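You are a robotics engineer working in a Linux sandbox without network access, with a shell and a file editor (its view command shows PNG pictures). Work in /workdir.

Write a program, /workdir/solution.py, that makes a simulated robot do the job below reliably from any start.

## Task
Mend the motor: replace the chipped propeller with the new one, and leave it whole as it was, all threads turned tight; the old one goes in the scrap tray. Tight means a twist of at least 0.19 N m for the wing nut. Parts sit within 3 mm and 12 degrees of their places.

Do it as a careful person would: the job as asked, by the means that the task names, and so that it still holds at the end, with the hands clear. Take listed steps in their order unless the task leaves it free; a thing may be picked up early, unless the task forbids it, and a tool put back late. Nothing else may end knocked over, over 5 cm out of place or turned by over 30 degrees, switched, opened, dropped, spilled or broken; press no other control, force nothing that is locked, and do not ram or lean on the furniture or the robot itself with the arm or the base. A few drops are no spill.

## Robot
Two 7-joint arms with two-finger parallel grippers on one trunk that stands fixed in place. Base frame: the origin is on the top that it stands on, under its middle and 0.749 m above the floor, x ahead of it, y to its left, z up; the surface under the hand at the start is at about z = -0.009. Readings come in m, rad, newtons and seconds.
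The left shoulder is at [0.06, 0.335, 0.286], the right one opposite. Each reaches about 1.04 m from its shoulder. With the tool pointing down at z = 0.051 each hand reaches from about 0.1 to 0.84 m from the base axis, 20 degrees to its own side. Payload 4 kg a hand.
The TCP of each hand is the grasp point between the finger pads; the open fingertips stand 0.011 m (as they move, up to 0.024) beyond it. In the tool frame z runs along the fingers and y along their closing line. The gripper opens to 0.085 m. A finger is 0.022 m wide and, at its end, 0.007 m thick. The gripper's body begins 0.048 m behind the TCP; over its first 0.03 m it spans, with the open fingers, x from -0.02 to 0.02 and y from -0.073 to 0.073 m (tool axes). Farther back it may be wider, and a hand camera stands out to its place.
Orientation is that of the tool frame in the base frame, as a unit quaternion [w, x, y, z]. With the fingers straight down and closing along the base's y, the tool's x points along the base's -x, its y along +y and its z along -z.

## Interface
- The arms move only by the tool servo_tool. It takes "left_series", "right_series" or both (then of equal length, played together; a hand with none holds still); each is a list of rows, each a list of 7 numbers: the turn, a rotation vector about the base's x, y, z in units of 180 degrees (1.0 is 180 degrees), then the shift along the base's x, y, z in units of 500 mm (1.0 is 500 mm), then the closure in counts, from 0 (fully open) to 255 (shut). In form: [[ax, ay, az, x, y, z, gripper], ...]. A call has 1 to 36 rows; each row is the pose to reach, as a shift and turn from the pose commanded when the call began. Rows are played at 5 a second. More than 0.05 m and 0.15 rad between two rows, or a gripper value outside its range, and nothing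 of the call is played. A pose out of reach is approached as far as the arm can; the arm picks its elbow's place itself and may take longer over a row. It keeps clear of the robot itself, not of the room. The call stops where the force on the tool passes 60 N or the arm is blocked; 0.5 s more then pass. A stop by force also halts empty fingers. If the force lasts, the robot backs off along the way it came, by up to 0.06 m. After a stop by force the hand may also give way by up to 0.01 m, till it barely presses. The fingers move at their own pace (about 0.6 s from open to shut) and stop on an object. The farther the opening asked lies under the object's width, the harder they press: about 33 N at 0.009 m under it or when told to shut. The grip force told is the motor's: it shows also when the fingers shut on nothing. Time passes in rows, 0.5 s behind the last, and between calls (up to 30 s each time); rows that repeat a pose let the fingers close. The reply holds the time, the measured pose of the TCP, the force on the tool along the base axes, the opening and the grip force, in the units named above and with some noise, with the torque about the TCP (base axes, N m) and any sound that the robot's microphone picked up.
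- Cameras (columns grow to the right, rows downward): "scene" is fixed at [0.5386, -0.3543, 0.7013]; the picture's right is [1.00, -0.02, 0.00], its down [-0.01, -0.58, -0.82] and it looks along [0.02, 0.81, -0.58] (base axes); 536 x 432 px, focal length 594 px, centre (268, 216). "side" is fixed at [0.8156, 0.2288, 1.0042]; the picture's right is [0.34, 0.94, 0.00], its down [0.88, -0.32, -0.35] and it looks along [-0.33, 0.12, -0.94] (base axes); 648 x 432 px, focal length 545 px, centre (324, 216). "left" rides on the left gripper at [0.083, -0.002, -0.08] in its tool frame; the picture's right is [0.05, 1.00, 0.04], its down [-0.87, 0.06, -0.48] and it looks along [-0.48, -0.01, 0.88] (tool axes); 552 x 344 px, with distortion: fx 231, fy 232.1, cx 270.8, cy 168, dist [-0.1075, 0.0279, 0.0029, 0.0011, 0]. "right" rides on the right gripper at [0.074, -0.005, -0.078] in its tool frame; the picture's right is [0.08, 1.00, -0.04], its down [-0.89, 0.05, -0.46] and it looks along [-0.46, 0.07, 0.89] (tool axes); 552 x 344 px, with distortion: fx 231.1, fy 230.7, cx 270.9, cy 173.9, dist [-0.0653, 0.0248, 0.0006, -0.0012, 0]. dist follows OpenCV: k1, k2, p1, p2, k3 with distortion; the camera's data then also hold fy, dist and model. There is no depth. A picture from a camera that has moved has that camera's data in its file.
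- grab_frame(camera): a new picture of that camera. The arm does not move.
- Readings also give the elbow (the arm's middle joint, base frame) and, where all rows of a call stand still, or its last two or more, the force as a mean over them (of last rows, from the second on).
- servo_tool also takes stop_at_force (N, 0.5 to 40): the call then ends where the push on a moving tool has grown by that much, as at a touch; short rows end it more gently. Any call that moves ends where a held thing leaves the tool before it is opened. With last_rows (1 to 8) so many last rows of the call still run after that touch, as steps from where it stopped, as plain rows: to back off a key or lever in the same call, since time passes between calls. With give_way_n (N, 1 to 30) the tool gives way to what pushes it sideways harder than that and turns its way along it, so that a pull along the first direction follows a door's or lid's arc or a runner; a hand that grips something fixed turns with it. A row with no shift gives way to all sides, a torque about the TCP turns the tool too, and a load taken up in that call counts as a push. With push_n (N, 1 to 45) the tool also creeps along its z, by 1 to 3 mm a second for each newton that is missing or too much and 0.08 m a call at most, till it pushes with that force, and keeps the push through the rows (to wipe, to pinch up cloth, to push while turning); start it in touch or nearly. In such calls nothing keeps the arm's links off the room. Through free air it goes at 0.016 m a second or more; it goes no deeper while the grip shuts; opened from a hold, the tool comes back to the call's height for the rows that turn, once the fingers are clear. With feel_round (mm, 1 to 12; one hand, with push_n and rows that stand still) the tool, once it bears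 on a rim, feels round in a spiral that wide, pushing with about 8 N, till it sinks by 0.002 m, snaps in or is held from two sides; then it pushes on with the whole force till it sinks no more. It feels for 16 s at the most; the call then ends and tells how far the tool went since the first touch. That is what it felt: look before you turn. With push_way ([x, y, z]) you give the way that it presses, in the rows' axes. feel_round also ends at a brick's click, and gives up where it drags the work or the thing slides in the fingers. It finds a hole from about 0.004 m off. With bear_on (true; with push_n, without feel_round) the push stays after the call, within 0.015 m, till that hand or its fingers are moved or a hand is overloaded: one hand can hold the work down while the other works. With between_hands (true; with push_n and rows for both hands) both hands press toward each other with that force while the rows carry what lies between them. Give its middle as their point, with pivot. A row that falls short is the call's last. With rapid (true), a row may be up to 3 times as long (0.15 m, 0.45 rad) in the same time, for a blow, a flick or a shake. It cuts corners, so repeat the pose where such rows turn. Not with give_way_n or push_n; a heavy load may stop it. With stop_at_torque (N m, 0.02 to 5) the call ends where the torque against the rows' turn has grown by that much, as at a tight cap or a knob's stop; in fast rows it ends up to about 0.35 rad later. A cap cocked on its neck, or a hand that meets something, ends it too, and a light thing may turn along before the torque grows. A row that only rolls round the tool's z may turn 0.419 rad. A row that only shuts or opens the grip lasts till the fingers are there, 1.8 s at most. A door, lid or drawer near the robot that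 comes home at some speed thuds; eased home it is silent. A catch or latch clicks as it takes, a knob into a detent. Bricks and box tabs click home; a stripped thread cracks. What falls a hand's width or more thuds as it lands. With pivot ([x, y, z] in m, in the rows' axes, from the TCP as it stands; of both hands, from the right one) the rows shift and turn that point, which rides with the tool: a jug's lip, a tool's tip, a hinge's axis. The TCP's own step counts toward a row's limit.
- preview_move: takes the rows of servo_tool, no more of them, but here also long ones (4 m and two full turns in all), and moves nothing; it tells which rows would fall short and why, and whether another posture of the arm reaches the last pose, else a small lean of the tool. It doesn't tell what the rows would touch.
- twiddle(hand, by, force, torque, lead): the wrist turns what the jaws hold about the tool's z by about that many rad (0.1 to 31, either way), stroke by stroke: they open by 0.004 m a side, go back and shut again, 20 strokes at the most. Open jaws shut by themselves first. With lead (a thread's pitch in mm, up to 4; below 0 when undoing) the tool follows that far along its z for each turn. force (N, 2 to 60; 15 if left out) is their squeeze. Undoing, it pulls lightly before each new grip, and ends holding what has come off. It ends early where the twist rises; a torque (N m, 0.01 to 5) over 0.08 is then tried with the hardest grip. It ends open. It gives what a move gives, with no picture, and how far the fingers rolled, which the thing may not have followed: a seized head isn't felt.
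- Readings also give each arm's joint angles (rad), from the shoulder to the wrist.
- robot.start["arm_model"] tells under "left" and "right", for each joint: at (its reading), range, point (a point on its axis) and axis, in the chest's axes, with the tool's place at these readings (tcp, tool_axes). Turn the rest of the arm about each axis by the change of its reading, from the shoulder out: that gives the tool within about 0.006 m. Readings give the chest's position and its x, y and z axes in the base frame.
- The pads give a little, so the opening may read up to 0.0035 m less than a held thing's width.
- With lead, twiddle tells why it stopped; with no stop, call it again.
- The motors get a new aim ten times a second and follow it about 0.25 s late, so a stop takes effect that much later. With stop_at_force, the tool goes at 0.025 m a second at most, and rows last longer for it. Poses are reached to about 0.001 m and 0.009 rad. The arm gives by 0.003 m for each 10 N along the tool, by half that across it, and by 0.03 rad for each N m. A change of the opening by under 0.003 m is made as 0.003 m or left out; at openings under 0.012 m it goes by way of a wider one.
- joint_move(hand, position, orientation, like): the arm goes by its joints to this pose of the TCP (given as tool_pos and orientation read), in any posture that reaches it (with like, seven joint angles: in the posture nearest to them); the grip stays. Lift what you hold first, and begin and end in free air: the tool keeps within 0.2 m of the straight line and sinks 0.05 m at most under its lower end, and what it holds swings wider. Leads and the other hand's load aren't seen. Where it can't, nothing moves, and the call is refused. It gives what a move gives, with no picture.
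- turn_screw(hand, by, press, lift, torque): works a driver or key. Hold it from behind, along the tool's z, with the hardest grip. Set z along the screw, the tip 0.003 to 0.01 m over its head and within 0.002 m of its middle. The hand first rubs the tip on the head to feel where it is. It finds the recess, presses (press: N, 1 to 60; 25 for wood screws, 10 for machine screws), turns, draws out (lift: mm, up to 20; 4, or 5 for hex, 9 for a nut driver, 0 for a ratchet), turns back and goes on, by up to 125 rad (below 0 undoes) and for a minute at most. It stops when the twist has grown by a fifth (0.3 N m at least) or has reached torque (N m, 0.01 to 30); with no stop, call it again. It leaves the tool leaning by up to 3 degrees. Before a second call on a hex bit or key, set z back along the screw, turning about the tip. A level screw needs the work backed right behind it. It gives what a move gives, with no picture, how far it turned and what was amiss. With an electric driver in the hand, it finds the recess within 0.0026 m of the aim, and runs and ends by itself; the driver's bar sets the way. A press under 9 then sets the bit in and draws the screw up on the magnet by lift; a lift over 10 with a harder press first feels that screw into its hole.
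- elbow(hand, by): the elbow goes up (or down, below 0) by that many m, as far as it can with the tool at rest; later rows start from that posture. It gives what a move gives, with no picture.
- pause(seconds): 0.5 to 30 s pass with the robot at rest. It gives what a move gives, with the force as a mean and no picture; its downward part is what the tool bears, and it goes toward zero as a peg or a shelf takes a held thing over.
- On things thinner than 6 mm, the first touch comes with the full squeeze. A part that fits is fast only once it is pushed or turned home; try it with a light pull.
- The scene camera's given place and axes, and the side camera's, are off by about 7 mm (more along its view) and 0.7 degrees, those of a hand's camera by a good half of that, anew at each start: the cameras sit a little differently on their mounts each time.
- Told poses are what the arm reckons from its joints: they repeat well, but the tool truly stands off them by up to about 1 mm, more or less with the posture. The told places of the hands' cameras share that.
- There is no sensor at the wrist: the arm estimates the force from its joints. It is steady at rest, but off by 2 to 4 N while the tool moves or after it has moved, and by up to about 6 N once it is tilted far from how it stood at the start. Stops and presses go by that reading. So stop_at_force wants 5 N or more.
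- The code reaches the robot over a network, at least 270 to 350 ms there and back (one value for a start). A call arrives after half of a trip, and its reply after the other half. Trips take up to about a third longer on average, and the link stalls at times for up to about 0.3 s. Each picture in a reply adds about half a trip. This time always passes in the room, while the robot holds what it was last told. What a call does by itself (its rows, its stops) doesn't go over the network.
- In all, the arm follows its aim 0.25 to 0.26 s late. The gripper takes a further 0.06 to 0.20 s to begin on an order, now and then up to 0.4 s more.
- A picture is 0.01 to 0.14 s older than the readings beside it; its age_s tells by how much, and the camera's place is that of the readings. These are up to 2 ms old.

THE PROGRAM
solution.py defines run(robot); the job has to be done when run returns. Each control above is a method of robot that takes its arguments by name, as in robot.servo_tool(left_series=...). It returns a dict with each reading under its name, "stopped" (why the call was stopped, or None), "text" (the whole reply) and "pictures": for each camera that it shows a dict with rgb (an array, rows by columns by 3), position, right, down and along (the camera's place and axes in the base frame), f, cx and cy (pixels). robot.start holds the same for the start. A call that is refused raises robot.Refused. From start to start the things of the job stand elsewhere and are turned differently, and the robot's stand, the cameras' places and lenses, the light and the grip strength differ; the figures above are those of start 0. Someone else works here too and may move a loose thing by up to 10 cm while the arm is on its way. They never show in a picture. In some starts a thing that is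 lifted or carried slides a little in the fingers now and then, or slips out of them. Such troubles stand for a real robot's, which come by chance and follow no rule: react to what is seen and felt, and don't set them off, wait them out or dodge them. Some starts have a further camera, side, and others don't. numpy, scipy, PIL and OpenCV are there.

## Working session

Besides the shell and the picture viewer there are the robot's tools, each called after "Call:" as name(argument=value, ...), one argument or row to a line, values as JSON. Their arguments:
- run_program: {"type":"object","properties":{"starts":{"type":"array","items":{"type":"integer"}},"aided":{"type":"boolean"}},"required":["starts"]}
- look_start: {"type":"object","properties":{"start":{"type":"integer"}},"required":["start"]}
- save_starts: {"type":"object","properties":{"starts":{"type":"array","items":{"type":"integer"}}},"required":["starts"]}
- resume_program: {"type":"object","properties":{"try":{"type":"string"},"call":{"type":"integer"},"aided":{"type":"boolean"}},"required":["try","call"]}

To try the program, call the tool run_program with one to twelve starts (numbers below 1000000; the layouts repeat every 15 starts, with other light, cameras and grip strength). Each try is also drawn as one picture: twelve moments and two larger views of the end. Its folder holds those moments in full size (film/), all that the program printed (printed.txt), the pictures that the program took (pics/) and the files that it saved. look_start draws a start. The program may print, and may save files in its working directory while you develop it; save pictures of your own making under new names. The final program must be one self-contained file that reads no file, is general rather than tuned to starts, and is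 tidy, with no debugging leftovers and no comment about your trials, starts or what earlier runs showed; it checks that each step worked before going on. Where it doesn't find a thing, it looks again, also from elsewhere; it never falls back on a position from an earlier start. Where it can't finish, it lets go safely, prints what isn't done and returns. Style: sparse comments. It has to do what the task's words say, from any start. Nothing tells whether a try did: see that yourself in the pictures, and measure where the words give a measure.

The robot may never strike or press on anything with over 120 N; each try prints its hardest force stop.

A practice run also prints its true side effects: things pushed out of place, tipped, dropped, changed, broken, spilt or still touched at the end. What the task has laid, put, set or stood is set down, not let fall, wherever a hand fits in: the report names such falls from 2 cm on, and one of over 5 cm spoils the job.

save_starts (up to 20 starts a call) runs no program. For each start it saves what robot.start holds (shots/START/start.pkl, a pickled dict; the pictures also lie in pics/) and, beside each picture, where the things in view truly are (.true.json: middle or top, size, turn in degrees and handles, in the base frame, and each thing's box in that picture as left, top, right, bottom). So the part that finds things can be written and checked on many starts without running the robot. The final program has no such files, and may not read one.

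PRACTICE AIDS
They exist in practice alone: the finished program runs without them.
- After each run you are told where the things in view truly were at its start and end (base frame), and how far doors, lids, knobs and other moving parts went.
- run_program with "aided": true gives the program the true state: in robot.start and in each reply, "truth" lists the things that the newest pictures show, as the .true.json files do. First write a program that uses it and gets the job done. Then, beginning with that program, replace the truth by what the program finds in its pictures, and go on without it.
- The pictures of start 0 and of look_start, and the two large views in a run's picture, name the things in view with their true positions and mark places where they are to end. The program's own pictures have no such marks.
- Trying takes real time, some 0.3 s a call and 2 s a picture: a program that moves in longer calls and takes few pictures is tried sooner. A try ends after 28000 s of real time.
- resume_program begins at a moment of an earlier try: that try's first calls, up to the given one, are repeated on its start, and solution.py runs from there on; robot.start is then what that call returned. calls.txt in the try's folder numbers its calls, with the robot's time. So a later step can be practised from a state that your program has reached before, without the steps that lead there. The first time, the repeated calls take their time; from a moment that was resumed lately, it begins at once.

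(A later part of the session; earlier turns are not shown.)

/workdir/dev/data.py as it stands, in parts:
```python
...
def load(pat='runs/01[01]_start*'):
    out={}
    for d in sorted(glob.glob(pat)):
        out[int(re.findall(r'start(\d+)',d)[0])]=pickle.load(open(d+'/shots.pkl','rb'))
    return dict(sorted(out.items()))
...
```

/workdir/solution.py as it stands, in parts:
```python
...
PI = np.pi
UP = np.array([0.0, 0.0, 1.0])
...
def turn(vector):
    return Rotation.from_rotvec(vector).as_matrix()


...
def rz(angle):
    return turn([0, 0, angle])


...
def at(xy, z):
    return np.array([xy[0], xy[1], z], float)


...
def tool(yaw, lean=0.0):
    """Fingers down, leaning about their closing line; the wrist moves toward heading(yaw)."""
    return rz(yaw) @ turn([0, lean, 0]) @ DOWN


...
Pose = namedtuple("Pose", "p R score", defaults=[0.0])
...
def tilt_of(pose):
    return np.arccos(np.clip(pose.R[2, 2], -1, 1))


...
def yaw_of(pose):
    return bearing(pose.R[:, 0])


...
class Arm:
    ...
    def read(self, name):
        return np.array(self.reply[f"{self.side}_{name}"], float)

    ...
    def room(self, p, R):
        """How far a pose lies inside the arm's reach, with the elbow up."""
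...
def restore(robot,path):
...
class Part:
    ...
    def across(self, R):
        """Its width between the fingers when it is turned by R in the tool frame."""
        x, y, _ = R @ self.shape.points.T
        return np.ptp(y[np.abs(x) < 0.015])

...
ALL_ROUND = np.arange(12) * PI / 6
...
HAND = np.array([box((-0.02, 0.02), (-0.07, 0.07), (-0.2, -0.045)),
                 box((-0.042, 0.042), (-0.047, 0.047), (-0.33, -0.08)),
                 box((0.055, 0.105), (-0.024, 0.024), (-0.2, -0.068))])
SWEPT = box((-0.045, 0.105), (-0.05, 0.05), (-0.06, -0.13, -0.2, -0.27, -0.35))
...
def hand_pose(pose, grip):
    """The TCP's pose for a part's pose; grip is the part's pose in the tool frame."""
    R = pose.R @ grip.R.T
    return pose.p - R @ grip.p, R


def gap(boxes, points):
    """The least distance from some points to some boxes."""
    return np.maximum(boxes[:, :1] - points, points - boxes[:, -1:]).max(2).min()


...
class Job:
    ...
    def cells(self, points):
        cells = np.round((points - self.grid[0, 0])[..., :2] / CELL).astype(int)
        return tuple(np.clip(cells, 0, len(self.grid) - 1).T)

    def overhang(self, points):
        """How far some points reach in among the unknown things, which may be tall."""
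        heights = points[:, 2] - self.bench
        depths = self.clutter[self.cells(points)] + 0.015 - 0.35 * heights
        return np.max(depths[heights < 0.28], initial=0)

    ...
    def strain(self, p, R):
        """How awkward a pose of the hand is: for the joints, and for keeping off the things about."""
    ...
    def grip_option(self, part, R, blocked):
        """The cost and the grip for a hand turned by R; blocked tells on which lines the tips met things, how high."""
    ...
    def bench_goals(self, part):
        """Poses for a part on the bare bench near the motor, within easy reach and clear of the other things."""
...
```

```bash
cd /workdir && cat dev/p1a_view.py dev/p1b_find.py
```

```text
class View:
    """A picture with its camera; fix is the shift and turn of the camera on its mount."""

    def __init__(self, picture, fix=np.zeros(6), fingers=()):
        self.rgb = cv2.GaussianBlur(picture["rgb"].astype(np.float32), (0, 0), 0.6)
        self.size = np.array(self.rgb.shape[1::-1])
        self.focal = np.array([picture["f"], picture.get("fy", picture["f"])])
        self.centre = np.array([picture["cx"], picture["cy"]]) - 0.5
        self.dist = np.array(picture.get("dist", np.zeros(5)), float)
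        axes = np.column_stack([picture["right"], picture["down"], picture["along"]])
        self.told = np.array(picture["position"], float), Rotation.from_matrix(axes).as_matrix()
        self.fingers = fingers
        self.correct(fix)

    def correct(self, fix):
        self.eye = self.told[0] + self.told[1] @ fix[:3]
        self.axes = self.told[1] @ turn(fix[3:])

    def project(self, points):
        local = (np.asarray(points) - self.eye) @ self.axes
        x, y = np.moveaxis(local[..., :2] / np.maximum(local[..., 2:], 1e-3), -1, 0)
        k1, k2, p1, p2, k3 = self.dist
        r2 = np.minimum(x * x + y * y, 3.5)
        radial = 1 + r2 * (k1 + r2 * (k2 + r2 * k3))
        near = r2 < 3.5
        u = x * radial + near * (2 * p1 * x * y + p2 * (r2 + 2 * x * x))
        v = y * radial + near * (2 * p2 * x * y + p1 * (r2 + 2 * y * y))
        return np.stack([u, v], -1) * self.focal + self.centre

    def ray(self, pixel):
        flat = ((np.asarray(pixel, float) - self.centre) / self.focal).reshape(1, 1, 2)
        flat = cv2.undistortPointsIter(flat, np.eye(3), self.dist, None, None, (cv2.TERM_CRITERIA_COUNT, 30, 0))
        ray = self.axes @ np.append(flat.ravel(), 1.0)
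        return ray / np.linalg.norm(ray)

    def on_level(self, pixel, z):
        ray = self.ray(pixel)
        return self.eye + ray * (z - self.eye[2]) / min(ray[2], -1e-3)

    def sample(self, pixels, image=None):
        image = self.rgb if image is None else image
        grid = np.clip(pixels, -9, 9999).astype(np.float32).reshape(len(pixels), -1, 2)
        values = cv2.remap(image, grid, None, cv2.INTER_LINEAR, borderMode=cv2.BORDER_REPLICATE)
        return values.reshape(pixels.shape[:-1] + image.shape[2:])

    def clear(self):
        """The pixels that the hand's own fingers do not cover."""
        mask = np.zeros(self.rgb.shape[:2], np.float32)
        mask[3:-3, 3:-3] = 1
        for corners in self.fingers:
            pixels = np.clip(self.project(corners), -3000, 3000)
            cv2.fillConvexPoly(mask, cv2.convexHull(np.round(pixels).astype(np.int32)), 0)
        return mask

    def sees(self, pixels):
        return self.sample(pixels, self.clear()) > 0.99

    def plan(self, centre, half, cell):
        """The picture redrawn on a level grid (rows along x), with where it is valid and the grid."""
        steps = np.arange(-round(half / cell), round(half / cell) + 1) * cell
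        grid = centre + np.stack(np.broadcast_arrays(steps[:, None], steps[None, :], 0.0), -1)
        pixels = self.project(grid)
        return self.sample(pixels), self.sees(pixels), grid


def redness(rgb):
    return np.log((rgb[..., 0] + 12) / (np.maximum(rgb[..., 1], 0.8 * rgb[..., 2]) + 12))


def yellowness(rgb):
    return np.log((rgb[..., 1] + 12) / (rgb[..., 2] + 12))


def ring(radius, z, count=40):
    angles = np.arange(count) * 2 * PI / count
    return np.column_stack([radius * np.cos(angles), radius * np.sin(angles), np.full(count, z)])


def box(xs, ys, zs):
    return np.array([[x, y, z] for x in xs for y in ys for z in zs], float)


def bevelled(xs, ys, zs, bevel):
    inner = [(low + bevel, high - bevel) for low, high in (xs, ys, zs)]
    return np.vstack([box(xs, inner[1], inner[2]), box(inner[0], ys, inner[2]), box(inner[0], inner[1], zs)])


class Shape:
    """A part as convex pieces and as rims (points, facing) seen from one side, about its middle."""

    def __init__(self, pieces, rims=(), tint=None):
        self.points = np.vstack([*pieces, *(points for points, _ in rims)])
        self.height = np.ptp(self.points[:, 2])
        self.points[:, 2] -= self.height / 2
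        groups = np.split(np.arange(len(self.points)),
                          np.cumsum([len(p) for p in pieces] + [len(p) for p, _ in rims])[:-1])
        self.pieces = groups[:len(pieces)]
        self.rims = list(zip(groups[len(pieces):], (facing for _, facing in rims)))
        self.tint = tint

    def hulls(self, view, p, R):
        pixels = view.project(p + self.points @ R.T)
        return pixels, [piece[cv2.convexHull(pixels[piece].astype(np.float32), returnPoints=False).ravel()]
                        for piece in self.pieces]

    def outline(self, view, p, R, spacing=1.5):
        """Points on the visible edges, their normals in the picture, and which of them bound the part."""
        pixels, hulls = self.hulls(view, p, R)
        toward = (view.eye - p) @ R[:, 2] / np.linalg.norm(view.eye - p)
        loops = hulls + [rim for rim, facing in self.rims if facing * toward > 0.3]
        sides = [pixels[np.roll(loop, -1)] - pixels[loop] for loop in loops]
        normals = [side[:, ::-1] * [1, -1] / (np.linalg.norm(side, axis=1)[:, None] + 1e-9) for side in sides]
        samples = []
        for k, loop in enumerate(loops):
            along = np.append(0, np.cumsum(np.linalg.norm(sides[k], axis=1)))
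            count = int(np.clip(along[-1] / spacing, 12, 150))
            place = np.interp((np.arange(count) + 0.5) / count * along[-1], along, np.arange(len(along)))
            edge = np.minimum(place.astype(int), len(loop) - 1)
            part = (place - edge)[:, None]
            spot = pixels[loop[edge]] + part * sides[k][edge]
            points = (1 - part) * self.points[loop[edge]] + part * self.points[np.roll(loop, -1)[edge]]
            keep = np.ones(count, bool)
            for other in range(len(hulls)) if k < len(hulls) else ():
                if other != k:
                    beyond = spot @ normals[other].T - np.sum(pixels[hulls[other]] * normals[other], 1)
                    keep &= beyond.max(1) > 1.0
            samples.append((points[keep], normals[k][edge][keep], np.full(keep.sum(), k < len(hulls))))
        return [np.concatenate(column) for column in zip(*samples)]


class Edges:
    """The picture's edges that lie within reach pixels of a shape's outline."""

    def __init__(self, view, shape, p, R, reach):
        points, normals, outer = shape.outline(view, p, R)
        pixels = view.project(p + points @ R.T)
        offsets = np.arange(-reach - 1, reach + 1.01, 0.5)
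        colours = view.sample(pixels[:, None] + offsets[:, None] * normals[:, None])
        slope = np.linalg.norm(colours[:, 2:] - colours[:, :-2], axis=2)
        if shape.tint:
            tint = shape.tint(colours)
            fall = ndimage.maximum_filter1d(tint[:, :-2] - tint[:, 2:], 5, axis=1)
            slope *= np.where(outer[:, None], np.clip(fall / 0.06, 0.02, 1), 1)
        offsets = offsets[2:-2]
        before, here, after = slope[:, :-2], slope[:, 1:-1], slope[:, 2:]
        peaks = here * ((here >= before) & (here > after))
        best = np.argmax(np.sqrt(peaks) * np.exp(-0.5 * (offsets / reach) ** 2), axis=1)
        pick = np.arange(len(best)), best
        shift = 0.25 * (after - before)[pick] / np.maximum((2 * here - before - after)[pick], 1e-6)
        contrast = peaks[pick] / (0.08 * colours.mean((1, 2)) + 3)
        self.view, self.points, self.normals, self.outer = view, points, normals, outer
        self.seen = view.sees(pixels)
        self.pixels = pixels + (offsets[best] + np.clip(shift, -0.3, 0.3))[:, None] * normals
        self.weight = self.seen * contrast ** 2 / (1 + contrast ** 2)

    def gaps(self, p, R):
        return np.sum((self.view.project(p + self.points @ R.T) - self.pixels) * self.normals, 1)

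    def errors(self, p, R, scale):
        gaps = self.gaps(p, R)
        return gaps * np.sqrt(self.weight / (1 + (gaps / scale) ** 2))

    def score(self, p, R):
        """The share of the outline in view that lies on a clear edge."""
        return np.sum(self.weight * np.exp(-0.5 * (self.gaps(p, R) / 0.7) ** 2)) / max(
            self.seen.sum(), 0.5 * len(self.seen))


def tip_length(width):
    """How far the fingertips stand beyond the TCP at an opening."""
    return np.sqrt(0.0571 ** 2 - (width / 2 - 0.0058) ** 2) - 0.0332


def tip_droop(R, width):
    """How far the fingertips' lowest corner lies under their middle."""
    return np.abs(R[2, :2]) @ [0.011, width / 2 + 0.007]


def finger_boxes(p, R, width):
    half, tip = width / 2, tip_length(width)
    boxes = [box((-0.022, 0.022), (-0.08, 0.08), (-0.075, -0.045))]
    for side in (-1, 1):
        boxes.append(box((-0.0125, 0.0125), (side * (half - 0.001), side * (half + 0.009)), (-0.03, tip + 0.0015)))
        boxes.append(np.vstack([box((-0.015, 0.015), (side * (half + 0.004), side * (half + 0.018)), (tip - 0.015,)),
                                box((-0.022, 0.022), (side * (half - 0.002), side * (half + 0.035)), (tip - 0.04,)),
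                                box((-0.022, 0.022), (0, side * 0.08), (-0.06,))]))
    return [p + corners @ R.T for corners in boxes]


def millimetres(*pieces):
    return [np.vstack(piece) / 1000 for piece in pieces]


WING = bevelled((9.3, 21.8), (-2.9, 2.9), (3.3, 21), 1.25)
BOSS = [ring(10.4, 0), ring(10.8, 0.4), ring(10.8, 14.7), ring(10.4, 15.1)]
BLADE = np.array([(22, -10.1, 9.5), (49.6, -20.9, 10.8), (75.2, -23.4, 13.3), (90.5, -19.4, 14.7),
                  (98.6, -10.6, 17.5), (97.5, -4.6, 17.8), (89.7, 6, 19.5), (76.1, 14.8, 20.9),
                  (59.8, 18, 22.5), (46.3, 18.3, 23.1), (22.2, 10.9, 24.2)])
HUB = [ring(26, 0), ring(26, 25.3), ring(21, 34)]
SLOT = box((-0.025, 0.025), (-0.0025, 0.0025), (0,))[[0, 1, 3, 2]]
OPPOSITE = [-1, -1, 1]
NUT = Shape(millimetres(BOSS, WING, WING * OPPOSITE), [(ring(0.0052, 0.0151), 1), (ring(0.0052, 0), -1)], redness)
PROPELLER = Shape(millimetres(HUB, BLADE, BLADE * OPPOSITE),
                  [(ring(0.0051, 0.034), 1), (ring(0.021, 0.034), 1), (ring(0.0255, 0), -1), (SLOT, -1)])
WASHER = Shape(millimetres([ring(13, 0), ring(14, 1), ring(14, 8), ring(13, 9)]),
               [(ring(0.0052, 0.009), 1), (ring(0.0139, 0.008), 1), (ring(0.0052, 0), -1), (ring(0.0139, 0.001), -1)])
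TRAY = Shape([np.vstack([box((-0.065, 0.065), (-0.125, 0.125), (0.019, 0.022)),
                         box((-0.062, 0.062), (-0.122, 0.122), (0,))])], tint=yellowness)

# Heights over the bench of the propeller's seat, the washer's, the nut's and the shaft's end.
PROPELLER_SEAT, WASHER_SEAT, NUT_SEAT, SHAFT_END = 0.070, 0.104, 0.113, 0.125
PITCH = 0.0015
CELL = 0.005

Pose = namedtuple("Pose", "p R score", defaults=[0.0])
LEVEL = np.array([0.01, 0.01, 1e-5, 1e-5, 1e-5, 0.2])
ON_SHAFT = np.array([0.0003, 0.0003, 0.004, 1e-5, 1e-5, 0.2])
SLID = np.array([0.00015, 0.00015, 0.004, 1e-5, 1e-5, 0.2])
IN_HAND = np.array([0.003, 0.0005, 0.002, 0.01, 0.1, 0.1])
LEANING = np.array([0.01, 0.01, 0.0001, 0.2, 0.2, 0.2])
LOOSE = np.array([0.01, 0.01, 0.005, 0.2, 0.2, 0.2])


def turns_of(count, tips=(0,)):
    """Turns spread over half a circle, each after each tipping about x."""
    return [rz(k * PI / count) @ turn([tip, 0, 0]) for tip in tips for k in range(count)]


def tilt_of(pose):
    return np.arccos(np.clip(pose.R[2, 2], -1, 1))


def is_flat(pose):
    return abs(pose.R[2, 2]) > 0.9999


def is_upright(pose):
    return abs(pose.R[2, 2]) < 1e-4


def yaw_of(pose):
    return bearing(pose.R[:, 0])


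def fit(shape, views, guess, slack, reaches=(6, 4, 2.5, 2), frame=np.eye(3)):
    """Lay a shape's outline on the pictures' edges; slack is the doubt in its shift and turn along frame."""
    def pose(x):
        x = x * slack
        return guess.p + frame @ x[:3], turn(frame @ x[3:]) @ guess.R

    def errors(x):
        p, R = pose(x)
        return np.concatenate([e.errors(p, R, reach / 2) for e in edges] + [x])

    x = np.zeros(6)
    for reach in reaches:
        edges = [Edges(view, shape, *pose(x), reach) for view in views]
        x = least_squares(errors, x, max_nfev=4).x
    showing = max(sum(min(1, 2 * e.seen.mean()) for e in edges), np.ceil(0.6 * len(views)))
    return Pose(*pose(x), sum(e.score(*pose(x)) for e in edges) / showing)


def best_fit(shape, views, guesses, slack, frame=np.eye(3)):
    rough = sorted((fit(shape, views, guess, slack, (6, 3), frame) for guess in guesses), key=lambda f: -f.score)
    fine = [fit(shape, views, guess, slack, (4, 2.5, 2, 2), frame) for guess in rough[:3]]
    return max(fine, key=lambda f: f.score, default=Pose(np.zeros(3), np.eye(3)))


def red_spots(view, z):
    """Red patches of about the nut's size, as (pixel, point on the level z)."""
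    red, spots = redness(view.rgb) * view.clear(), []
    for level in (0.45, 0.6, 0.8):
        mask = cv2.morphologyEx((red > level).astype(np.uint8), cv2.MORPH_CLOSE, np.ones((3, 3), np.uint8))
        _, labels, stats, centres = cv2.connectedComponentsWithStats(mask)
        for k in np.flatnonzero(stats[1:, cv2.CC_STAT_AREA] > 12) + 1:
            p = view.on_level(centres[k], z)
            depth = (p - view.eye) @ view.axes[:, 2]
            area = stats[k, cv2.CC_STAT_AREA] * depth ** 3 / np.linalg.norm(p - view.eye) / np.prod(view.focal)
            if 1.2e-4 < area < 1.5e-3 and all(span(p, other) > 0.025 for _, other in spots):
                if np.percentile(red[labels == k], 75) > level + 0.1:
                    spots.append((centres[k], p))
    return spots


def motor_places(views):
    """Where a red patch stands on something dark, the likeliest first."""
    z = NUT_SEAT + 0.005
    body = np.vstack([ring(0.022, -0.04, 12), ring(0.03, -0.07, 12)])
    spots = []
    for k, view in enumerate(views):
        bright = np.percentile(view.rgb.max(2), 75)
        for _, p in red_spots(view, z):
            colours = view.sample(view.project(p + body))
            dark = np.mean((colours.max(1) < 0.7 * bright) & (redness(colours) < 0.3))
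            if dark > 0.4 and np.hypot(*p[:2]) < 1.2:
                spots.append((k, p, dark))
    places = []
    for _, p, _ in spots:
        near = {k: (q, dark) for k, q, dark in spots if span(p, q) < 0.04}
        places.append((sum(dark ** 2 for _, dark in near.values()), np.mean([q for q, _ in near.values()], 0)))
    places = [p for _, p in sorted(places, key=lambda place: -place[0])]
    return [p for k, p in enumerate(places) if all(span(p, q) > 0.04 for q in places[:k])]


def motor_in(view, near):
    """The poses of the nut and of the propeller under it, if the picture shows them close to a point."""
    for _, p in sorted(red_spots(view, near[2]), key=lambda spot: span(spot[1], near)):
        if span(p, near) < 0.06:
            nut = best_fit(NUT, [view], [Pose(p, R) for R in turns_of(6)], LEVEL)
            under = nut.p - 0.0375 * UP
            propeller = best_fit(PROPELLER, [view], [Pose(under, R) for R in turns_of(20)], ON_SHAFT)
            if nut.score > 0.35 and propeller.score > 0.25:
                return nut, propeller
    return None


def calibrate(views, nut, z_doubt, fix=None):
    """The hand camera's error on its mount and the nut's pose, from pictures of the nut from all round."""
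    doubt = np.array([0.02, 0.02, z_doubt, 0.3, 0.004, 0.004, 0.006, 0.007, 0.007, 0.007])
    first = np.r_[nut.p, yaw_of(nut), np.zeros(6)]

    def apply(x):
        values = first + x * doubt
        for view in views:
            view.correct(values[4:])
        return values[:3], rz(values[3])

    def spot_errors(x):
        p, _ = apply(x)
        return np.concatenate([view.project(p) - pixel for view, pixel in spots] + [x])

    def edge_errors(x):
        p, R = apply(x)
        return np.concatenate([e.errors(p, R, reach / 2) for e in edges] + [x])

    if fix is None:
        spots = [(view, pixel) for view in views for pixel, p in red_spots(view, nut.p[2]) if span(p, nut.p) < 0.04]
        x = least_squares(spot_errors, np.zeros(10), loss="soft_l1", f_scale=2).x
    else:
        x = np.r_[np.zeros(4), fix] / doubt
    for reach in (6, 4, 3, 2, 2):
        p, R = apply(x)
        edges = [Edges(view, NUT, p, R, reach) for view in views]
        x = least_squares(edge_errors, x, max_nfev=8).x
    p, R = apply(x)
    return (x * doubt)[4:], Pose(p, R, np.mean([e.score(p, R) for e in edges]))


def outline_peaks(shape, view, centre, half, cell, turns, count=4):
    """Places on a level where the picture's edges run like the shape's outline in one of the given turns."""
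    image, valid, grid = view.plan(centre, half, cell)
    image = cv2.GaussianBlur(image, (0, 0), 1.2)
    gx, gy = np.gradient(image, axis=(0, 1))
    total = np.sum(gx * gx + gy * gy, 2) + (0.03 * image.mean(2) + 1) ** 2
    field = np.dstack([np.sum(gx * gx - gy * gy, 2), np.sum(2 * gx * gy, 2)]) * (valid / total)[..., None]
    radius = int(np.linalg.norm(shape.points, axis=1).max() / cell) + 3
    field = np.pad(field, ((radius, radius), (radius, radius), (0, 0))).astype(np.float32)
    far = 200 * (view.eye - centre)
    cy, cx = radius + 0.5 + far[:2] / cell
    above = View({"rgb": np.zeros((1, 1, 3)), "position": far, "right": [0, 1, 0], "down": [1, 0, 0],
                  "along": -UP, "f": far[2] / cell, "cx": cx, "cy": cy})
    scores = []
    for R in turns:
        points, normals, _ = shape.outline(above, np.zeros(3), R, 1.0)
        columns, rows = np.round(above.project(points @ R.T)).clip(0, 2 * radius).astype(int).T
        ny, nx = normals.T
        pattern = np.zeros((2 * radius + 1, 2 * radius + 1, 2), np.float32)
        np.add.at(pattern, (rows, columns), np.column_stack([nx * nx - ny * ny, 2 * nx * ny]) / len(points))
        scores.append(cv2.matchTemplate(field, pattern, cv2.TM_CCORR))
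    score, which = np.max(scores, 0), np.argmax(scores, 0)
    peaks = np.argwhere((score == ndimage.maximum_filter(score, radius // 2 | 1)) & (score > 0.12))
    peaks = sorted(map(tuple, peaks), key=lambda peak: -score[peak])[:count]
    return [Pose(grid[peak], turns[which[peak]], score[peak]) for peak in peaks]


def is_grey(rgb):
    return np.ptp(rgb, axis=-1) < 0.42 * (rgb.max(-1) + 12)


def upright_washer(views, centre, half, cell=0.0015):
    """Where most pictures show a short grey bar on a warmer ground: a washer on its rim, whose faces mirror."""
    def moved(plan, offsets):
        return [np.roll(plan, -k, (0, 1)) for k in np.round(offsets[:, :2] / cell).astype(int)]

    bar = box((-0.006, 0, 0.006), (0,), (0,))
    border = np.vstack([box((-0.008, 0, 0.008), (-0.009, 0.009), (0,)), box((-0.019, 0.019), (-0.004, 0.004), (0,))])
    yaws, contrasts = np.arange(18) * PI / 18, []
    for view in views:
        image, valid, grid = view.plan(centre + 0.011 * UP, half, cell)
        image = cv2.GaussianBlur(image, (0, 0), 1)
        tint = np.log(image + 12) @ np.float32([-0.42, -0.42, 1])
        inner, outer = np.where(valid & is_grey(image), tint, -9), np.where(valid, tint, 9)
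        contrasts.append([np.min(moved(inner, bar @ R.T), 0) - np.max(moved(outer, border @ R.T), 0)
                          for R in map(rz, yaws)])
    contrast = np.median(contrasts, 0)
    peak = np.unravel_index(np.argmax(contrast), contrast.shape)
    near = np.linalg.norm(grid - grid[peak[1:]], axis=2) < 0.012
    weights = np.maximum(contrast[:, near] - 0.3 * contrast[peak], 1e-9)
    p, yaw = np.average(grid[near], 0, weights.sum(0)), np.angle(weights.sum(1) @ np.exp(2j * yaws)) / 2
    return Pose(at(p, centre[2]), rz(yaw) @ turn([PI / 2, 0, 0]), 0.7 * np.tanh(contrast[peak] / 0.09))


def sightings(shape, view, z):
    """Rough poses in which a picture may show a part whose middle is at about the height z."""
    centre, half = at(view.eye, z), 1.15 * (view.eye[2] - z)
    if shape is NUT:
        turns = turns_of(6, [0, PI / 2, -PI / 2, 2.5, -2.5])
        return [Pose(p, R) for _, p in red_spots(view, z) for R in turns]
    if shape is WASHER:
        return [pose for pose in outline_peaks(shape, view, centre, half, 0.0015, [np.eye(3)], 6)
                if is_grey(np.median(view.sample(view.project(pose.p + 0.75 * shape.points @ pose.R.T)), 0))]
    faces, sides = [0, PI], [-PI / 2, PI / 2]
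    return [pose for rough, fine in ((faces, faces + sides), (sides, sides))
            for peak in outline_peaks(shape, view, centre, half, 0.003, turns_of(24, rough), 3)
            for tip in fine for pose in outline_peaks(shape, view, peak.p, 0.12, 0.003, turns_of(36, [tip]), 1)]


def footprint(grid, pose, half_x, half_y):
    local = (grid - pose.p) @ rz(yaw_of(pose))
    return (np.abs(local[..., 0]) < half_x) & (np.abs(local[..., 1]) < half_y)


def depth_in(mask):
    """How far each cell of a plan lies inside a mask; below zero outside it."""
    return CELL * (ndimage.distance_transform_edt(mask) - ndimage.distance_transform_edt(~mask))


def bare_bench(image, sample):
    """The cells of a plan that are smooth and coloured like most of the sample's cells."""
    logs = np.log(cv2.GaussianBlur(image, (0, 0), 0.8) + 12)
    slope = np.linalg.norm(np.concatenate(np.gradient(logs, axis=(0, 1)), 2), axis=2)
    usual = np.median(logs[sample], 0)
    light = np.mean(logs - usual, 2)
    hue = np.linalg.norm(logs - usual - light[..., None], axis=2)
    return (hue < 0.08 + 0.35 * np.std(usual)) & (np.abs(light) < 0.5) & (slope < 0.12)
```

```bash
cd /workdir && cat dev/t_grip.py | head -50
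```

```text
import sys,os
os.makedirs('/tmp/w',exist_ok=True); os.chdir('/tmp/w')
exec(open('/workdir/solution.py').read())
class Rb: start=pickle.load(open('/workdir/shots/0/start.pkl','rb'))
import glob
def case(d,name,p,R=np.eye(3),mount=False):
    job=restore(Rb,sorted(glob.glob('/workdir/runs/%s/state_drop*'%d))[0]); part=getattr(job,name)
    part.pose=job.at_rest(part,Pose(np.array(p),R))
    goals=job.shaft_goals(part) if mount else ()
    try: g=job.choose_grip(part,goals)
    except Failed as e: print(d,e); return
    q,Q=hand_pose(part.levelled,g); y,l=split(Q)
    print(d,'motor frame',((part.pose.p-job.shaft)@job.motor.R).round(3),'grip',(g.p*1e3).round(1),'yaw %.0f'%np.degrees(y),'lean',np.degrees(l[:2]).round(),'cost %.2f strain %.2f'%(job.grip_option(part,Q,[])[0],job.strain(q,Q)),'fgap %.1f'%(1e3*finger_gap(part.across(g.R)+0.012,(job.obstacles-q)@Q)),'hgap %.1f'%(1e3*gap(HAND,(job.obstacles-q)@Q)))
if __name__=='__main__':
    case('063_start424','washer',[0.48,0.393,0.009])
    case('063_start425','washer',[0.517,0.436,0.012])
    case('063_start426','washer',[0.277,-0.571,0.016])
    case('063_start427','washer',[0.414,0.381,0.012])
    case('063_start431','washer',[0.262,-0.399,0.015])
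    case('063_start428','nut',[0.477,0.486,0.014],rz(np.radians(111)))
```

```bash
cd /workdir && cat > dev/t_530.py <<'EOF'
import sys,os
os.makedirs('/tmp/w',exist_ok=True); os.chdir('/tmp/w')
exec(open('/workdir/solution.py').read())
class Rb: start=pickle.load(open('/workdir/shots/0/start.pkl','rb'))
job=restore(Rb,'/workdir/runs/103_start530/state_drop716.pkl'); part=job.nut
print(job.shaft, np.degrees(yaw_of(job.motor)), job.tray.p, job.arm.shoulder)
part.pose=Pose(np.array([0.5578,0.3104,0.0062]),rz(np.radians(60))@turn([PI,0,0]))
goals=job.bench_goals(part)
print(goals[0].p)
pose, sides = part.levelled, list(map(rz, part.sides))
leans = np.radians(np.arange(-180, 180, 3))
res=[]
for k,side in enumerate(sides):
  for lean in leans:
    R=pose.R @ side @ tool(0, lean)
    if R[2,2]<-0.45 and part.across(R.T@pose.R)<0.07:
        c,g=job.grip_option(part,R,[])
        e=[(job.strain(*hand_pose(goal,g))+1.3*tilt_of(goal)**2,np.degrees(tilt_of(goal))) for goal in goals]
        e90=min(x for x in e if abs(x[1]-90)<1)
        res.append((c+min(e)[0],c,k,np.degrees(lean),min(e),e90))
for r in sorted(res)[:8]: print(r)
print()
for r in sorted(res,key=lambda r:r[1]+r[5][0])[:8]: print(r)
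spot=at(goals[0].p,job.bench)
for way in ALL_ROUND:
    p,R=spot+0.022*UP,tool(way,0.7)
    print(np.degrees(way).round(),round(job.strain(p,R),2),'room %.3f'%job.arm.room(p,R),'over %.3f'%job.overhang(p+SWEPT@R.T),'clear %.3f'%gap(HAND,(job.obstacles-p)@R))
im=np.dstack([np.clip(job.free*2000,0,255),np.clip(job.clutter*2000,0,255),0*job.free]).astype(np.uint8)
c=job.cells(spot); im[c[0]-1:c[0]+2,c[1]-1:c[1]+2]=255
cv2.imwrite('/tmp/w/map.png',cv2.resize(im,None,fx=4,fy=4,interpolation=0))
EOF
python3 dev/t_530.py
```

```text
[ 0.46744327  0.44609926 -0.00433884] 51.55386601872428 [0.5951251  0.59207898 0.00666064] [0.06   0.3301 0.2858]
[0.55744327 0.31109926 0.00646116]
(np.float64(14.388959012360516), np.float64(1.5342022644608175), 1, np.float64(-180.0), (np.float64(12.854756747899698), np.float64(180.0)), (np.float64(24.61980962002887), np.float64(89.99999999999999)))
(np.float64(14.4441438279943), np.float64(1.5617946017837276), 1, np.float64(-177.0), (np.float64(12.882349226210572), np.float64(180.0)), (np.float64(27.496961395314706), np.float64(89.99999999999999)))
(np.float64(14.50481179188645), np.float64(1.592128513203634), 1, np.float64(-174.0), (np.float64(12.912683278682815), np.float64(180.0)), (np.float64(27.81845218654039), np.float64(89.99999999999999)))
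(np.float64(14.570962673275709), np.float64(1.6252038835352147), 1, np.float64(-171.0), (np.float64(12.945758789740495), np.float64(180.0)), (np.float64(26.78680419719939), np.float64(89.99999999999999)))
(np.float64(14.642596239773571), np.float64(1.6610205967809257), 1, np.float64(-168.0), (np.float64(12.981575642992645), np.float64(180.0)), (np.float64(25.7220430601382), np.float64(89.99999999999999)))
(np.float64(14.719712258033383), np.float64(1.6995785364649802), 1, np.float64(-165.0), (np.float64(13.020133721568403), np.float64(180.0)), (np.float64(22.744240862895946), np.float64(89.99999999999999)))
(np.float64(14.802310494446381), np.float64(1.740877585980775), 1, np.float64(-162.0), (np.float64(13.061432908465607), np.float64(180.0)), (np.float64(20.455655801162894), np.float64(89.99999999999999)))
(np.float64(14.89039071586247), np.float64(1.7849176289506596), 1, np.float64(-159.0), (np.float64(13.10547308691181), np.float64(180.0)), (np.float64(18.326527796894094), np.float64(89.99999999999999)))

(np.float64(15.663934772321786), np.float64(10.922208537682241), 1, np.float64(-129.0), (np.float64(4.741726234639545), np.float64(89.99999999999999)), (np.float64(4.741726234639545), np.float64(89.99999999999999)))
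(np.float64(15.926370278584688), np.float64(11.820226249538434), 1, np.float64(-126.0), (np.float64(4.106144029046254), np.float64(89.99999999999999)), (np.float64(4.106144029046254), np.float64(89.99999999999999)))
(np.float64(16.187030216003198), np.float64(10.177352165954094), 1, np.float64(-132.0), (np.float64(6.0096780500491045), np.float64(89.99999999999999)), (np.float64(6.0096780500491045), np.float64(89.99999999999999)))
(np.float64(16.32912406116184), np.float64(3.2852818170003695), 1, np.float64(-144.0), (np.float64(13.043842244161468), np.float64(89.99999999999999)), (np.float64(13.043842244161468), np.float64(89.99999999999999)))
(np.float64(16.366647426848886), np.float64(4.696968166699983), 1, np.float64(156.0), (np.float64(11.669679260148904), np.float64(89.99999999999999)), (np.float64(11.669679260148904), np.float64(89.99999999999999)))
(np.float64(16.62834123387943), np.float64(11.720205607958272), 3, np.float64(132.0), (np.float64(4.908135625921156), np.float64(89.99999999999999)), (np.float64(4.908135625921156), np.float64(89.99999999999999)))
(np.float64(16.14307896623348), np.float64(2.8301446976262286), 1, np.float64(-147.0), (np.float64(13.312934268607254), np.float64(180.0)), (np.float64(13.826149067056704), np.float64(89.99999999999999)))
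(np.float64(16.74303743550048), np.float64(5.19543133380469), 1, np.float64(153.0), (np.float64(11.54760610169579), np.float64(89.99999999999999)), (np.float64(11.54760610169579), np.float64(89.99999999999999)))
0.0 9.92 room 0.019 over 0.065 clear 0.033
30.0 1.74 room 0.034 over 0.000 clear 0.013
60.0 1.91 room 0.064 over 0.000 clear 0.003
90.0 2.14 room 0.101 over 0.000 clear 0.000
120.0 7.16 room 0.133 over 0.000 clear -0.000
150.0 1.68 room 0.093 over 0.000 clear 0.004
180.0 0.88 room 0.057 over 0.000 clear 0.012
210.0 0.62 room 0.104 over 0.000 clear 0.026
240.0 0.65 room 0.129 over 0.000 clear 0.050
270.0 2.29 room 0.095 over 0.027 clear 0.063
300.0 4.53 room 0.059 over 0.088 clear 0.072
330.0 6.24 room 0.030 over 0.092 clear 0.058
```

```bash
cd /workdir && awk '/STATE put_wing nut/{f=1} f' runs/103_start523/log.txt | grep -E "== |STATE|part_in|again|BLOCKED|DROPPED|regard|reach|closed|eased|stopped" | cut -c1-190 | head -60
```

```text
STATE put_wing nut t=1093.4 [ 0.264  0.675  0.182  1.33  -0.124  1.143 -1.201]
== take wing nut
again wing nut #125 [0.5131 0.2146 0.0016] yaw 89.8 tilt 0.0 score 0.85 ERR [ 1.1  0.6 -0.4] yaw -0.2 tilt 0
   reach t=1102.6 p [0.5127 0.2149 0.0734] err [-0.4  0.3 -0.2] yaw 179.9 roll 0.25 lean [0.1 0.1] F [0.3 0.9 0. ] Mz 0.11 open 0.0684  
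again wing nut #126 [0.5129 0.2147 0.0016] yaw 89.5 tilt 0.0 score 0.86 ERR [ 0.9  0.7 -0.4] yaw -0.5 tilt 0
   reach t=1106.5 p [0.5131 0.2143 0.0189] err [ 0.2 -0.4  0.3] yaw 179.4 roll 0.24 lean [0.1 0.1] F [0.2 0.6 1.1] Mz 0.04 open 0.0684  
again wing nut #127 [0.5128 0.2149 0.0016] yaw 89.8 tilt 0.0 score 0.86 ERR [ 0.8  0.9 -0.4] yaw -0.2 tilt 0
   eased t=1112.2 p [0.5133 0.2147 0.0189] err [ 0.5 -0.2  0.3] yaw 179.9 roll 0.24 lean [0.1 0.1] F [-0.2  0.9  1. ] Mz 0.03 open 0.0444  
   closed t=1113.9 p [0.5132 0.2148 0.019 ] err [ 0.4 -0.1  0.4] yaw 179.9 roll 0.24 lean [0.1 0.1] F [-0.4  1.4  1.5] Mz 0.03 open 0.044  
== put wing nut
   DROPPED t=1125.6 p [0.5876 0.347  0.1732] err [-0.5  0.3  0.1] yaw -177.9 roll -0.00 lean [ 0.  -0.2] F [-1.2 -0.4  0.6] Mz 0.1 open 0.0  
STATE drop1127 t=1127.2 [-0.072  0.63  -0.063  1.415  0.042  1.093 -0.035]
part_in wing nut #130 [0.2228 0.6496 0.0016] yaw -1.7 tilt 0.0 score 0.35 ERR [-465.2  286.6   -0.4] yaw 30.3 tilt 90
part_in wing nut #130 [0.6888 0.3635 0.0025] yaw 147.4 tilt 88.4 score 0.65 ERR [0.8 0.5 0.5] yaw -0.6 tilt 90
== take wing nut
again wing nut #131 [0.6889 0.3633 0.0034] yaw 142.6 tilt 81.4 score 0.61 ERR [0.9 0.3 1.4] yaw -5.4 tilt 90
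   reach t=1163.9 p [0.6879 0.3624 0.0705] err [0.2 0.5 0.3] yaw -131.5 roll 0.80 lean [ 1.  -0.9] F [-2.  -0.1  0. ] Mz 0.07 open 0.068  
again wing nut #132 [0.6889 0.3626 0.0038] yaw 144.8 tilt 78.0 score 0.48 ERR [ 0.9 -0.4  1.8] yaw -3.2 tilt 90
   reach t=1167.4 p [0.6887 0.3619 0.0288] err [ 0.3 -0.4  0. ] yaw -131.1 roll 0.80 lean [ 1.1 -0.9] F [-0.2  0.2  1.6] Mz 0.1 open 0.068 stopped in row 11 (left hand): the force on the too
   BLOCKED at 20.9
part_in wing nut #135 [0.6887 0.363  0.0035] yaw 157.7 tilt 11.9 score 0.38 ERR [ 0.7 -0.   1.5] yaw 9.7 tilt 90
part_in wing nut #135 [0.6885 0.363  0.0028] yaw 147.2 tilt 93.0 score 0.65 ERR [ 0.5 -0.   0.8] yaw -0.8 tilt 90
again wing nut #136 [0.6888 0.3633 0.0029] yaw 142.8 tilt 86.5 score 0.56 ERR [0.8 0.3 0.9] yaw -5.2 tilt 90
   reach t=1207.4 p [0.6964 0.3719 0.0695] err [ 0.9  0.2 -0.7] yaw -128.3 roll 0.83 lean [-7.2  5.6] F [-1.1 -0.2 -0.7] Mz 0.12 open 0.0561  
again wing nut #137 [0.6877 0.3634 0.0044] yaw 150.3 tilt 73.1 score 0.51 ERR [-0.3  0.4  2.4] yaw 2.3 tilt 90
   reach t=1210.7 p [0.6921 0.3664 0.0329] err [ 1.2 -0.6 -0.1] yaw -126.8 roll 0.87 lean [-7.3  5.1] F [-0.7  0.4 -0.8] Mz 0.2 open 0.0561 stopped in row 10 (left hand): the force on the to
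   BLOCKED at 20.7
part_in wing nut #140 [0.6886 0.3634 0.004 ] yaw 156.2 tilt 15.3 score 0.38 ERR [0.6 0.4 2. ] yaw 8.2 tilt 90
part_in wing nut #140 [0.6884 0.3629 0.0029] yaw 147.1 tilt 93.3 score 0.64 ERR [ 0.4 -0.1  0.9] yaw -0.9 tilt 90
   go t=1251.6 p [0.689  0.3635 0.035 ] err [0.6 0.6 0. ] yaw -179.7 roll -0.05 lean [0.2 0.2] F [-1.3  2.1  2.5] Mz 0.12 open 0.0 stopped in row 7 (left hand): the force on the tool changed
part_in wing nut #143 [0.6881 0.3578 0.0016] yaw 130.9 tilt 0.0 score 0.37 ERR [ 1.1 -0.2 -0.4] yaw -18.1 tilt 90
part_in wing nut #143 [0.6877 0.3581 0.0032] yaw 148.3 tilt 95.4 score 0.65 ERR [0.7 0.1 1.2] yaw -0.7 tilt 90
again wing nut #144 [0.6875 0.3593 0.0043] yaw 149.7 tilt 73.6 score 0.60 ERR [0.5 1.3 2.3] yaw 0.7 tilt 90
   reach t=1297.6 p [0.6985 0.373  0.0706] err [ 0.8 -0.1 -0.5] yaw -126.6 roll 0.87 lean [-11.4   8.8] F [-0.9  0.7  0.1] Mz 0.23 open 0.0684  
again wing nut #145 [0.6883 0.3601 0.0045] yaw 151.3 tilt 71.8 score 0.53 ERR [1.3 2.1 2.5] yaw 2.3 tilt 90
   reach t=1301.3 p [0.6905 0.3636 0.0178] err [ 0.2  0.7 -0.2] yaw -125.4 roll 0.90 lean [-11.7   8.6] F [ 0.2 -1.3 -1.3] Mz 0.05 open 0.0684  
again wing nut #146 [0.6889 0.3605 0.0043] yaw 147.7 tilt 74.0 score 0.43 ERR [1.9 2.5 2.3] yaw -1.3 tilt 90
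   eased t=1304.7 p [0.6911 0.363  0.0173] err [ 0.1 -0.3 -0.5] yaw -128.4 roll 0.85 lean [-11.1   9.2] F [ 0.5 -0.1  0.3] Mz 0.21 open 0.0436  
   closed t=1306.7 p [0.6934 0.3643 0.0248] err [2.4 1.  7. ] yaw -128.3 roll 0.85 lean [-11.5   8.6] F [-1.8  0.8  9.7] Mz -0.04 open 0.0317  
   BLOCKED at -10.0
part_in wing nut #149 [0.6916 0.3547 0.0068] yaw 122.7 tilt 0.0 score 0.38 ERR [-0.4  0.7  4.8] yaw -20.3 tilt 90
part_in wing nut #149 [0.6929 0.3541 0.0031] yaw 143.3 tilt 93.0 score 0.62 ERR [0.9 0.1 1.1] yaw 0.3 tilt 90
again wing nut #150 [0.6927 0.353  0.0055] yaw 138.7 tilt 110.4 score 0.58 ERR [ 0.7 -1.   3.5] yaw -4.3 tilt 90
   reach t=1353.4 p [0.699  0.362  0.0727] err [ 0.7 -0.1 -0.2] yaw -121.3 roll 0.97 lean [-7.6  4.9] F [0.3 0.5 0.1] Mz 0.03 open 0.0561  
again wing nut #151 [0.6928 0.3551 0.0056] yaw 136.9 tilt 122.1 score 0.41 ERR [0.8 1.1 3.6] yaw -6.1 tilt 90
   reach t=1357.1 p [0.6943 0.3567 0.0187] err [ 0.5 -0.2  0. ] yaw -118.7 roll 1.03 lean [-7.8  4.7] F [-0.3  1.1  0.7] Mz 0.37 open 0.0561  
again wing nut #152 [0.6944 0.3558 0.0055] yaw 146.0 tilt 134.3 score 0.29 ERR [2.4 1.8 3.5] yaw 3.0 tilt 90
   eased t=1360.6 p [0.6948 0.3578 0.0183] err [-0.1  0.  -0.3] yaw -105.4 roll 1.25 lean [-8.6  2.6] F [-2.   1.3  2.3] Mz 0.23 open 0.044  
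   closed t=1362.5 p [0.6966 0.3589 0.0242] err [1.7 1.1 5.6] yaw -105.2 roll 1.25 lean [-8.8  1.8] F [-1.8  2.   9.3] Mz 0.05 open 0.0332  
   BLOCKED at -10.0
part_in wing nut #155 [0.6935 0.3583 0.0016] yaw 126.2 tilt 0.0 score 0.38 ERR [-0.5  0.3 -0.4] yaw -10.8 tilt 90
part_in wing nut #155 [0.694  0.3586 0.002 ] yaw 136.9 tilt 90.7 score 0.74 ERR [-0.   0.6 -0. ] yaw -0.1 tilt 90
again wing nut #156 [0.694  0.3591 0.0023] yaw 137.2 tilt 88.0 score 0.62 ERR [0.  1.1 0.3] yaw 0.2 tilt 90
   reach t=1403.1 p [0.702  0.3675 0.0697] err [ 0.2 -0.1 -0.1] yaw -132.3 roll 0.78 lean [-7.2  6.9] F [0.4 0.3 0.4] Mz -0.06 open 0.0563  
again wing nut #157 [0.6944 0.3594 0.002 ] yaw 137.8 tilt 89.2 score 0.68 ERR [0.4 1.4 0. ] yaw 0.8 tilt 90
   reach t=1406.6 p [0.6983 0.3626 0.0333] err [ 0.5 -0.7  0. ] yaw -131.8 roll 0.79 lean [-7.1  6.8] F [ 0.3 -0.3  1.4] Mz 0.07 open 0.0563 stopped in row 11 (left hand): the force on the t
   BLOCKED at 21.0
part_in wing nut #160 [0.6933 0.3583 0.0068] yaw 128.7 tilt 0.0 score 0.37 ERR [-0.7  0.3  4.8] yaw -8.3 tilt 90
part_in wing nut #160 [0.694  0.3587 0.002 ] yaw 136.4 tilt 91.0 score 0.72 ERR [-0.   0.7 -0. ] yaw -0.6 tilt 90
   go t=1448.8 p [0.6943 0.3588 0.0347] err [0.3 0.1 0. ] yaw -105.0 roll 1.26 lean [0.1 0.2] F [-0.2  0.6  1. ] Mz -0.02 open 0.0 stopped in row 5 (left hand): the force on the tool changed
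```

View /workdir/runs/103_start523/film.png

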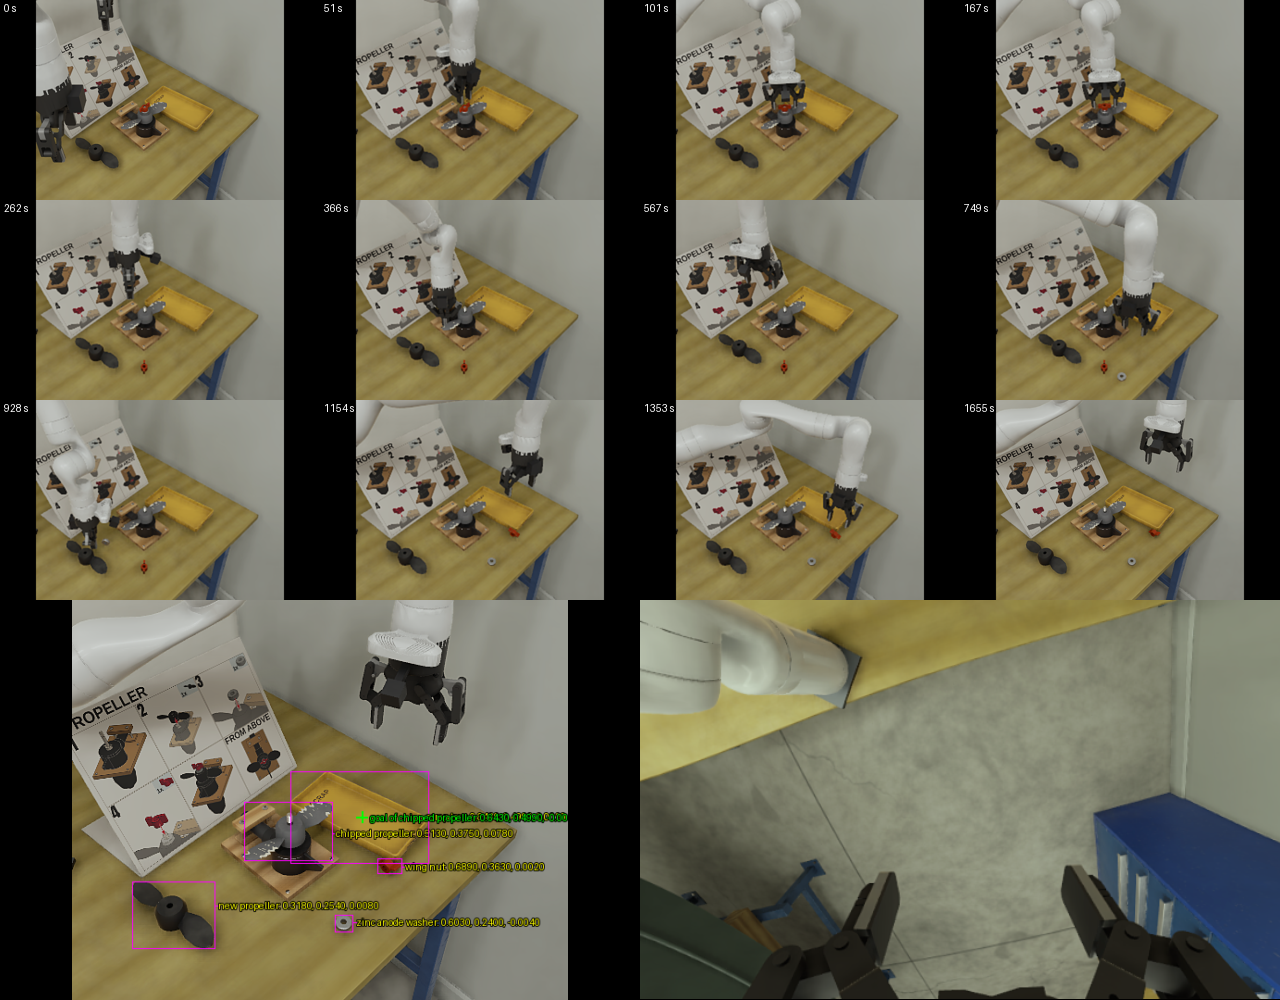

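```bash
cd /workdir && awk '/STATE drop1127/{f=1} f' runs/103_start523/log.txt | grep -n -E "open 0.0 " | cut -c1-260 | head -40; grep -E "^cal scrap|^tray" runs/103_start523/log.txt | head
```

```text
25:   go t=1242.0 p [0.6893 0.3633 0.1732] err [0.9 0.4 0.1] yaw -179.7 roll -0.05 lean [0.3 0.2] F [-1.1  1.6  0.5] Mz 0.09 open 0.0  
26:   go t=1244.0 p [0.6887 0.3634 0.1526] err [0.3 0.5 0.5] yaw -179.7 roll -0.05 lean [0.3 0.2] F [-0.1  1.1  0.7] Mz 0.06 open 0.0  
27:   go t=1249.4 p [0.6887 0.3634 0.0424] err [0.3 0.5 0.3] yaw -179.7 roll -0.05 lean [0.2 0.2] F [0.  1.2 2.4] Mz 0.17 open 0.0  
28:   go t=1251.6 p [0.689  0.3635 0.035 ] err [0.6 0.6 0. ] yaw -179.7 roll -0.05 lean [0.2 0.2] F [-1.3  2.1  2.5] Mz 0.12 open 0.0 stopped in row 7 (left hand): the force on the tool changed by as much as was asked; the commanded pose now lies on the row's 
29:   go t=1252.8 p [0.6891 0.3635 0.035 ] err [0.1 0.  1.5] yaw -179.7 roll -0.05 lean [0.2 0.2] F [-1.3  2.2  4. ] Mz 0.12 open 0.0  
30:   go t=1256.6 p [0.6507 0.325  0.0339] err [0.6 0.4 0.4] yaw -179.8 roll 0.01 lean [0.2 0. ] F [-0.7  0.9  1.8] Mz 0.0 open 0.0  
31:   go t=1258.6 p [0.6513 0.325  0.1293] err [0.6 0.  0.4] yaw -179.7 roll 0.01 lean [ 0.2 -0.1] F [-0.1  1.5  0.2] Mz -0.15 open 0.0  
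32:   go t=1260.2 p [0.6515 0.325  0.1731] err [ 0.8  0.  -0. ] yaw -179.7 roll 0.01 lean [0.2 0. ] F [-0.5  0.4  0.9] Mz 0.15 open 0.0  
71:   go t=1439.5 p [0.6945 0.3588 0.1729] err [ 0.5  0.1 -0.2] yaw -105.0 roll 1.26 lean [0.1 0.1] F [-0.2  0.9  1.2] Mz 0.19 open 0.0  
72:   go t=1441.5 p [0.6946 0.3587 0.1499] err [ 0.6 -0.  -0.7] yaw -105.0 roll 1.26 lean [0.  0.2] F [0.7 0.4 1. ] Mz 0.23 open 0.0  
73:   go t=1446.9 p [0.6938 0.3586 0.0399] err [-0.2 -0.1 -0.7] yaw -105.0 roll 1.26 lean [0.1 0.1] F [-0.3  0.9  1.2] Mz 0.24 open 0.0  
74:   go t=1448.8 p [0.6943 0.3588 0.0347] err [0.3 0.1 0. ] yaw -105.0 roll 1.26 lean [0.1 0.2] F [-0.2  0.6  1. ] Mz -0.02 open 0.0 stopped in row 5 (left hand): the force on the tool changed by as much as was asked; the commanded pose now lies on the row's 
75:   go t=1450.0 p [0.6946 0.3588 0.0347] err [0.3 0.  1.5] yaw -105.0 roll 1.26 lean [0.1 0.1] F [0.5 0.5 2.9] Mz 0.03 open 0.0  
76:   go t=1453.8 p [0.6771 0.3062 0.0334] err [-0.2 -0.3  0.2] yaw -105.0 roll 1.35 lean [0.1 0.1] F [1.3 0.6 1.2] Mz 0.17 open 0.0  
77:   go t=1455.8 p [0.6773 0.3056 0.129 ] err [ 0.2 -0.6  0.6] yaw -105.0 roll 1.35 lean [0.1 0.1] F [-0.8  0.5 -0.6] Mz 0.02 open 0.0  
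78:   go t=1457.5 p [0.6772 0.3056 0.1735] err [ 0.1 -0.6  0.4] yaw -105.0 roll 1.35 lean [0.  0.2] F [ 0.   0.7 -0.1] Mz 0.07 open 0.0  
tray_in scrap tray #7 [0.6391 0.4977 0.0021] yaw 52.3 tilt 0.0 score 0.63 ERR [-0.9  0.7  0.1] yaw 0.3 tilt 0
cal scrap tray #7 [0.6391 0.4977 0.0021] yaw 52.3 tilt 0.0 score 0.63 ERR [-0.9  0.7  0.1] yaw 0.3 tilt 0
```

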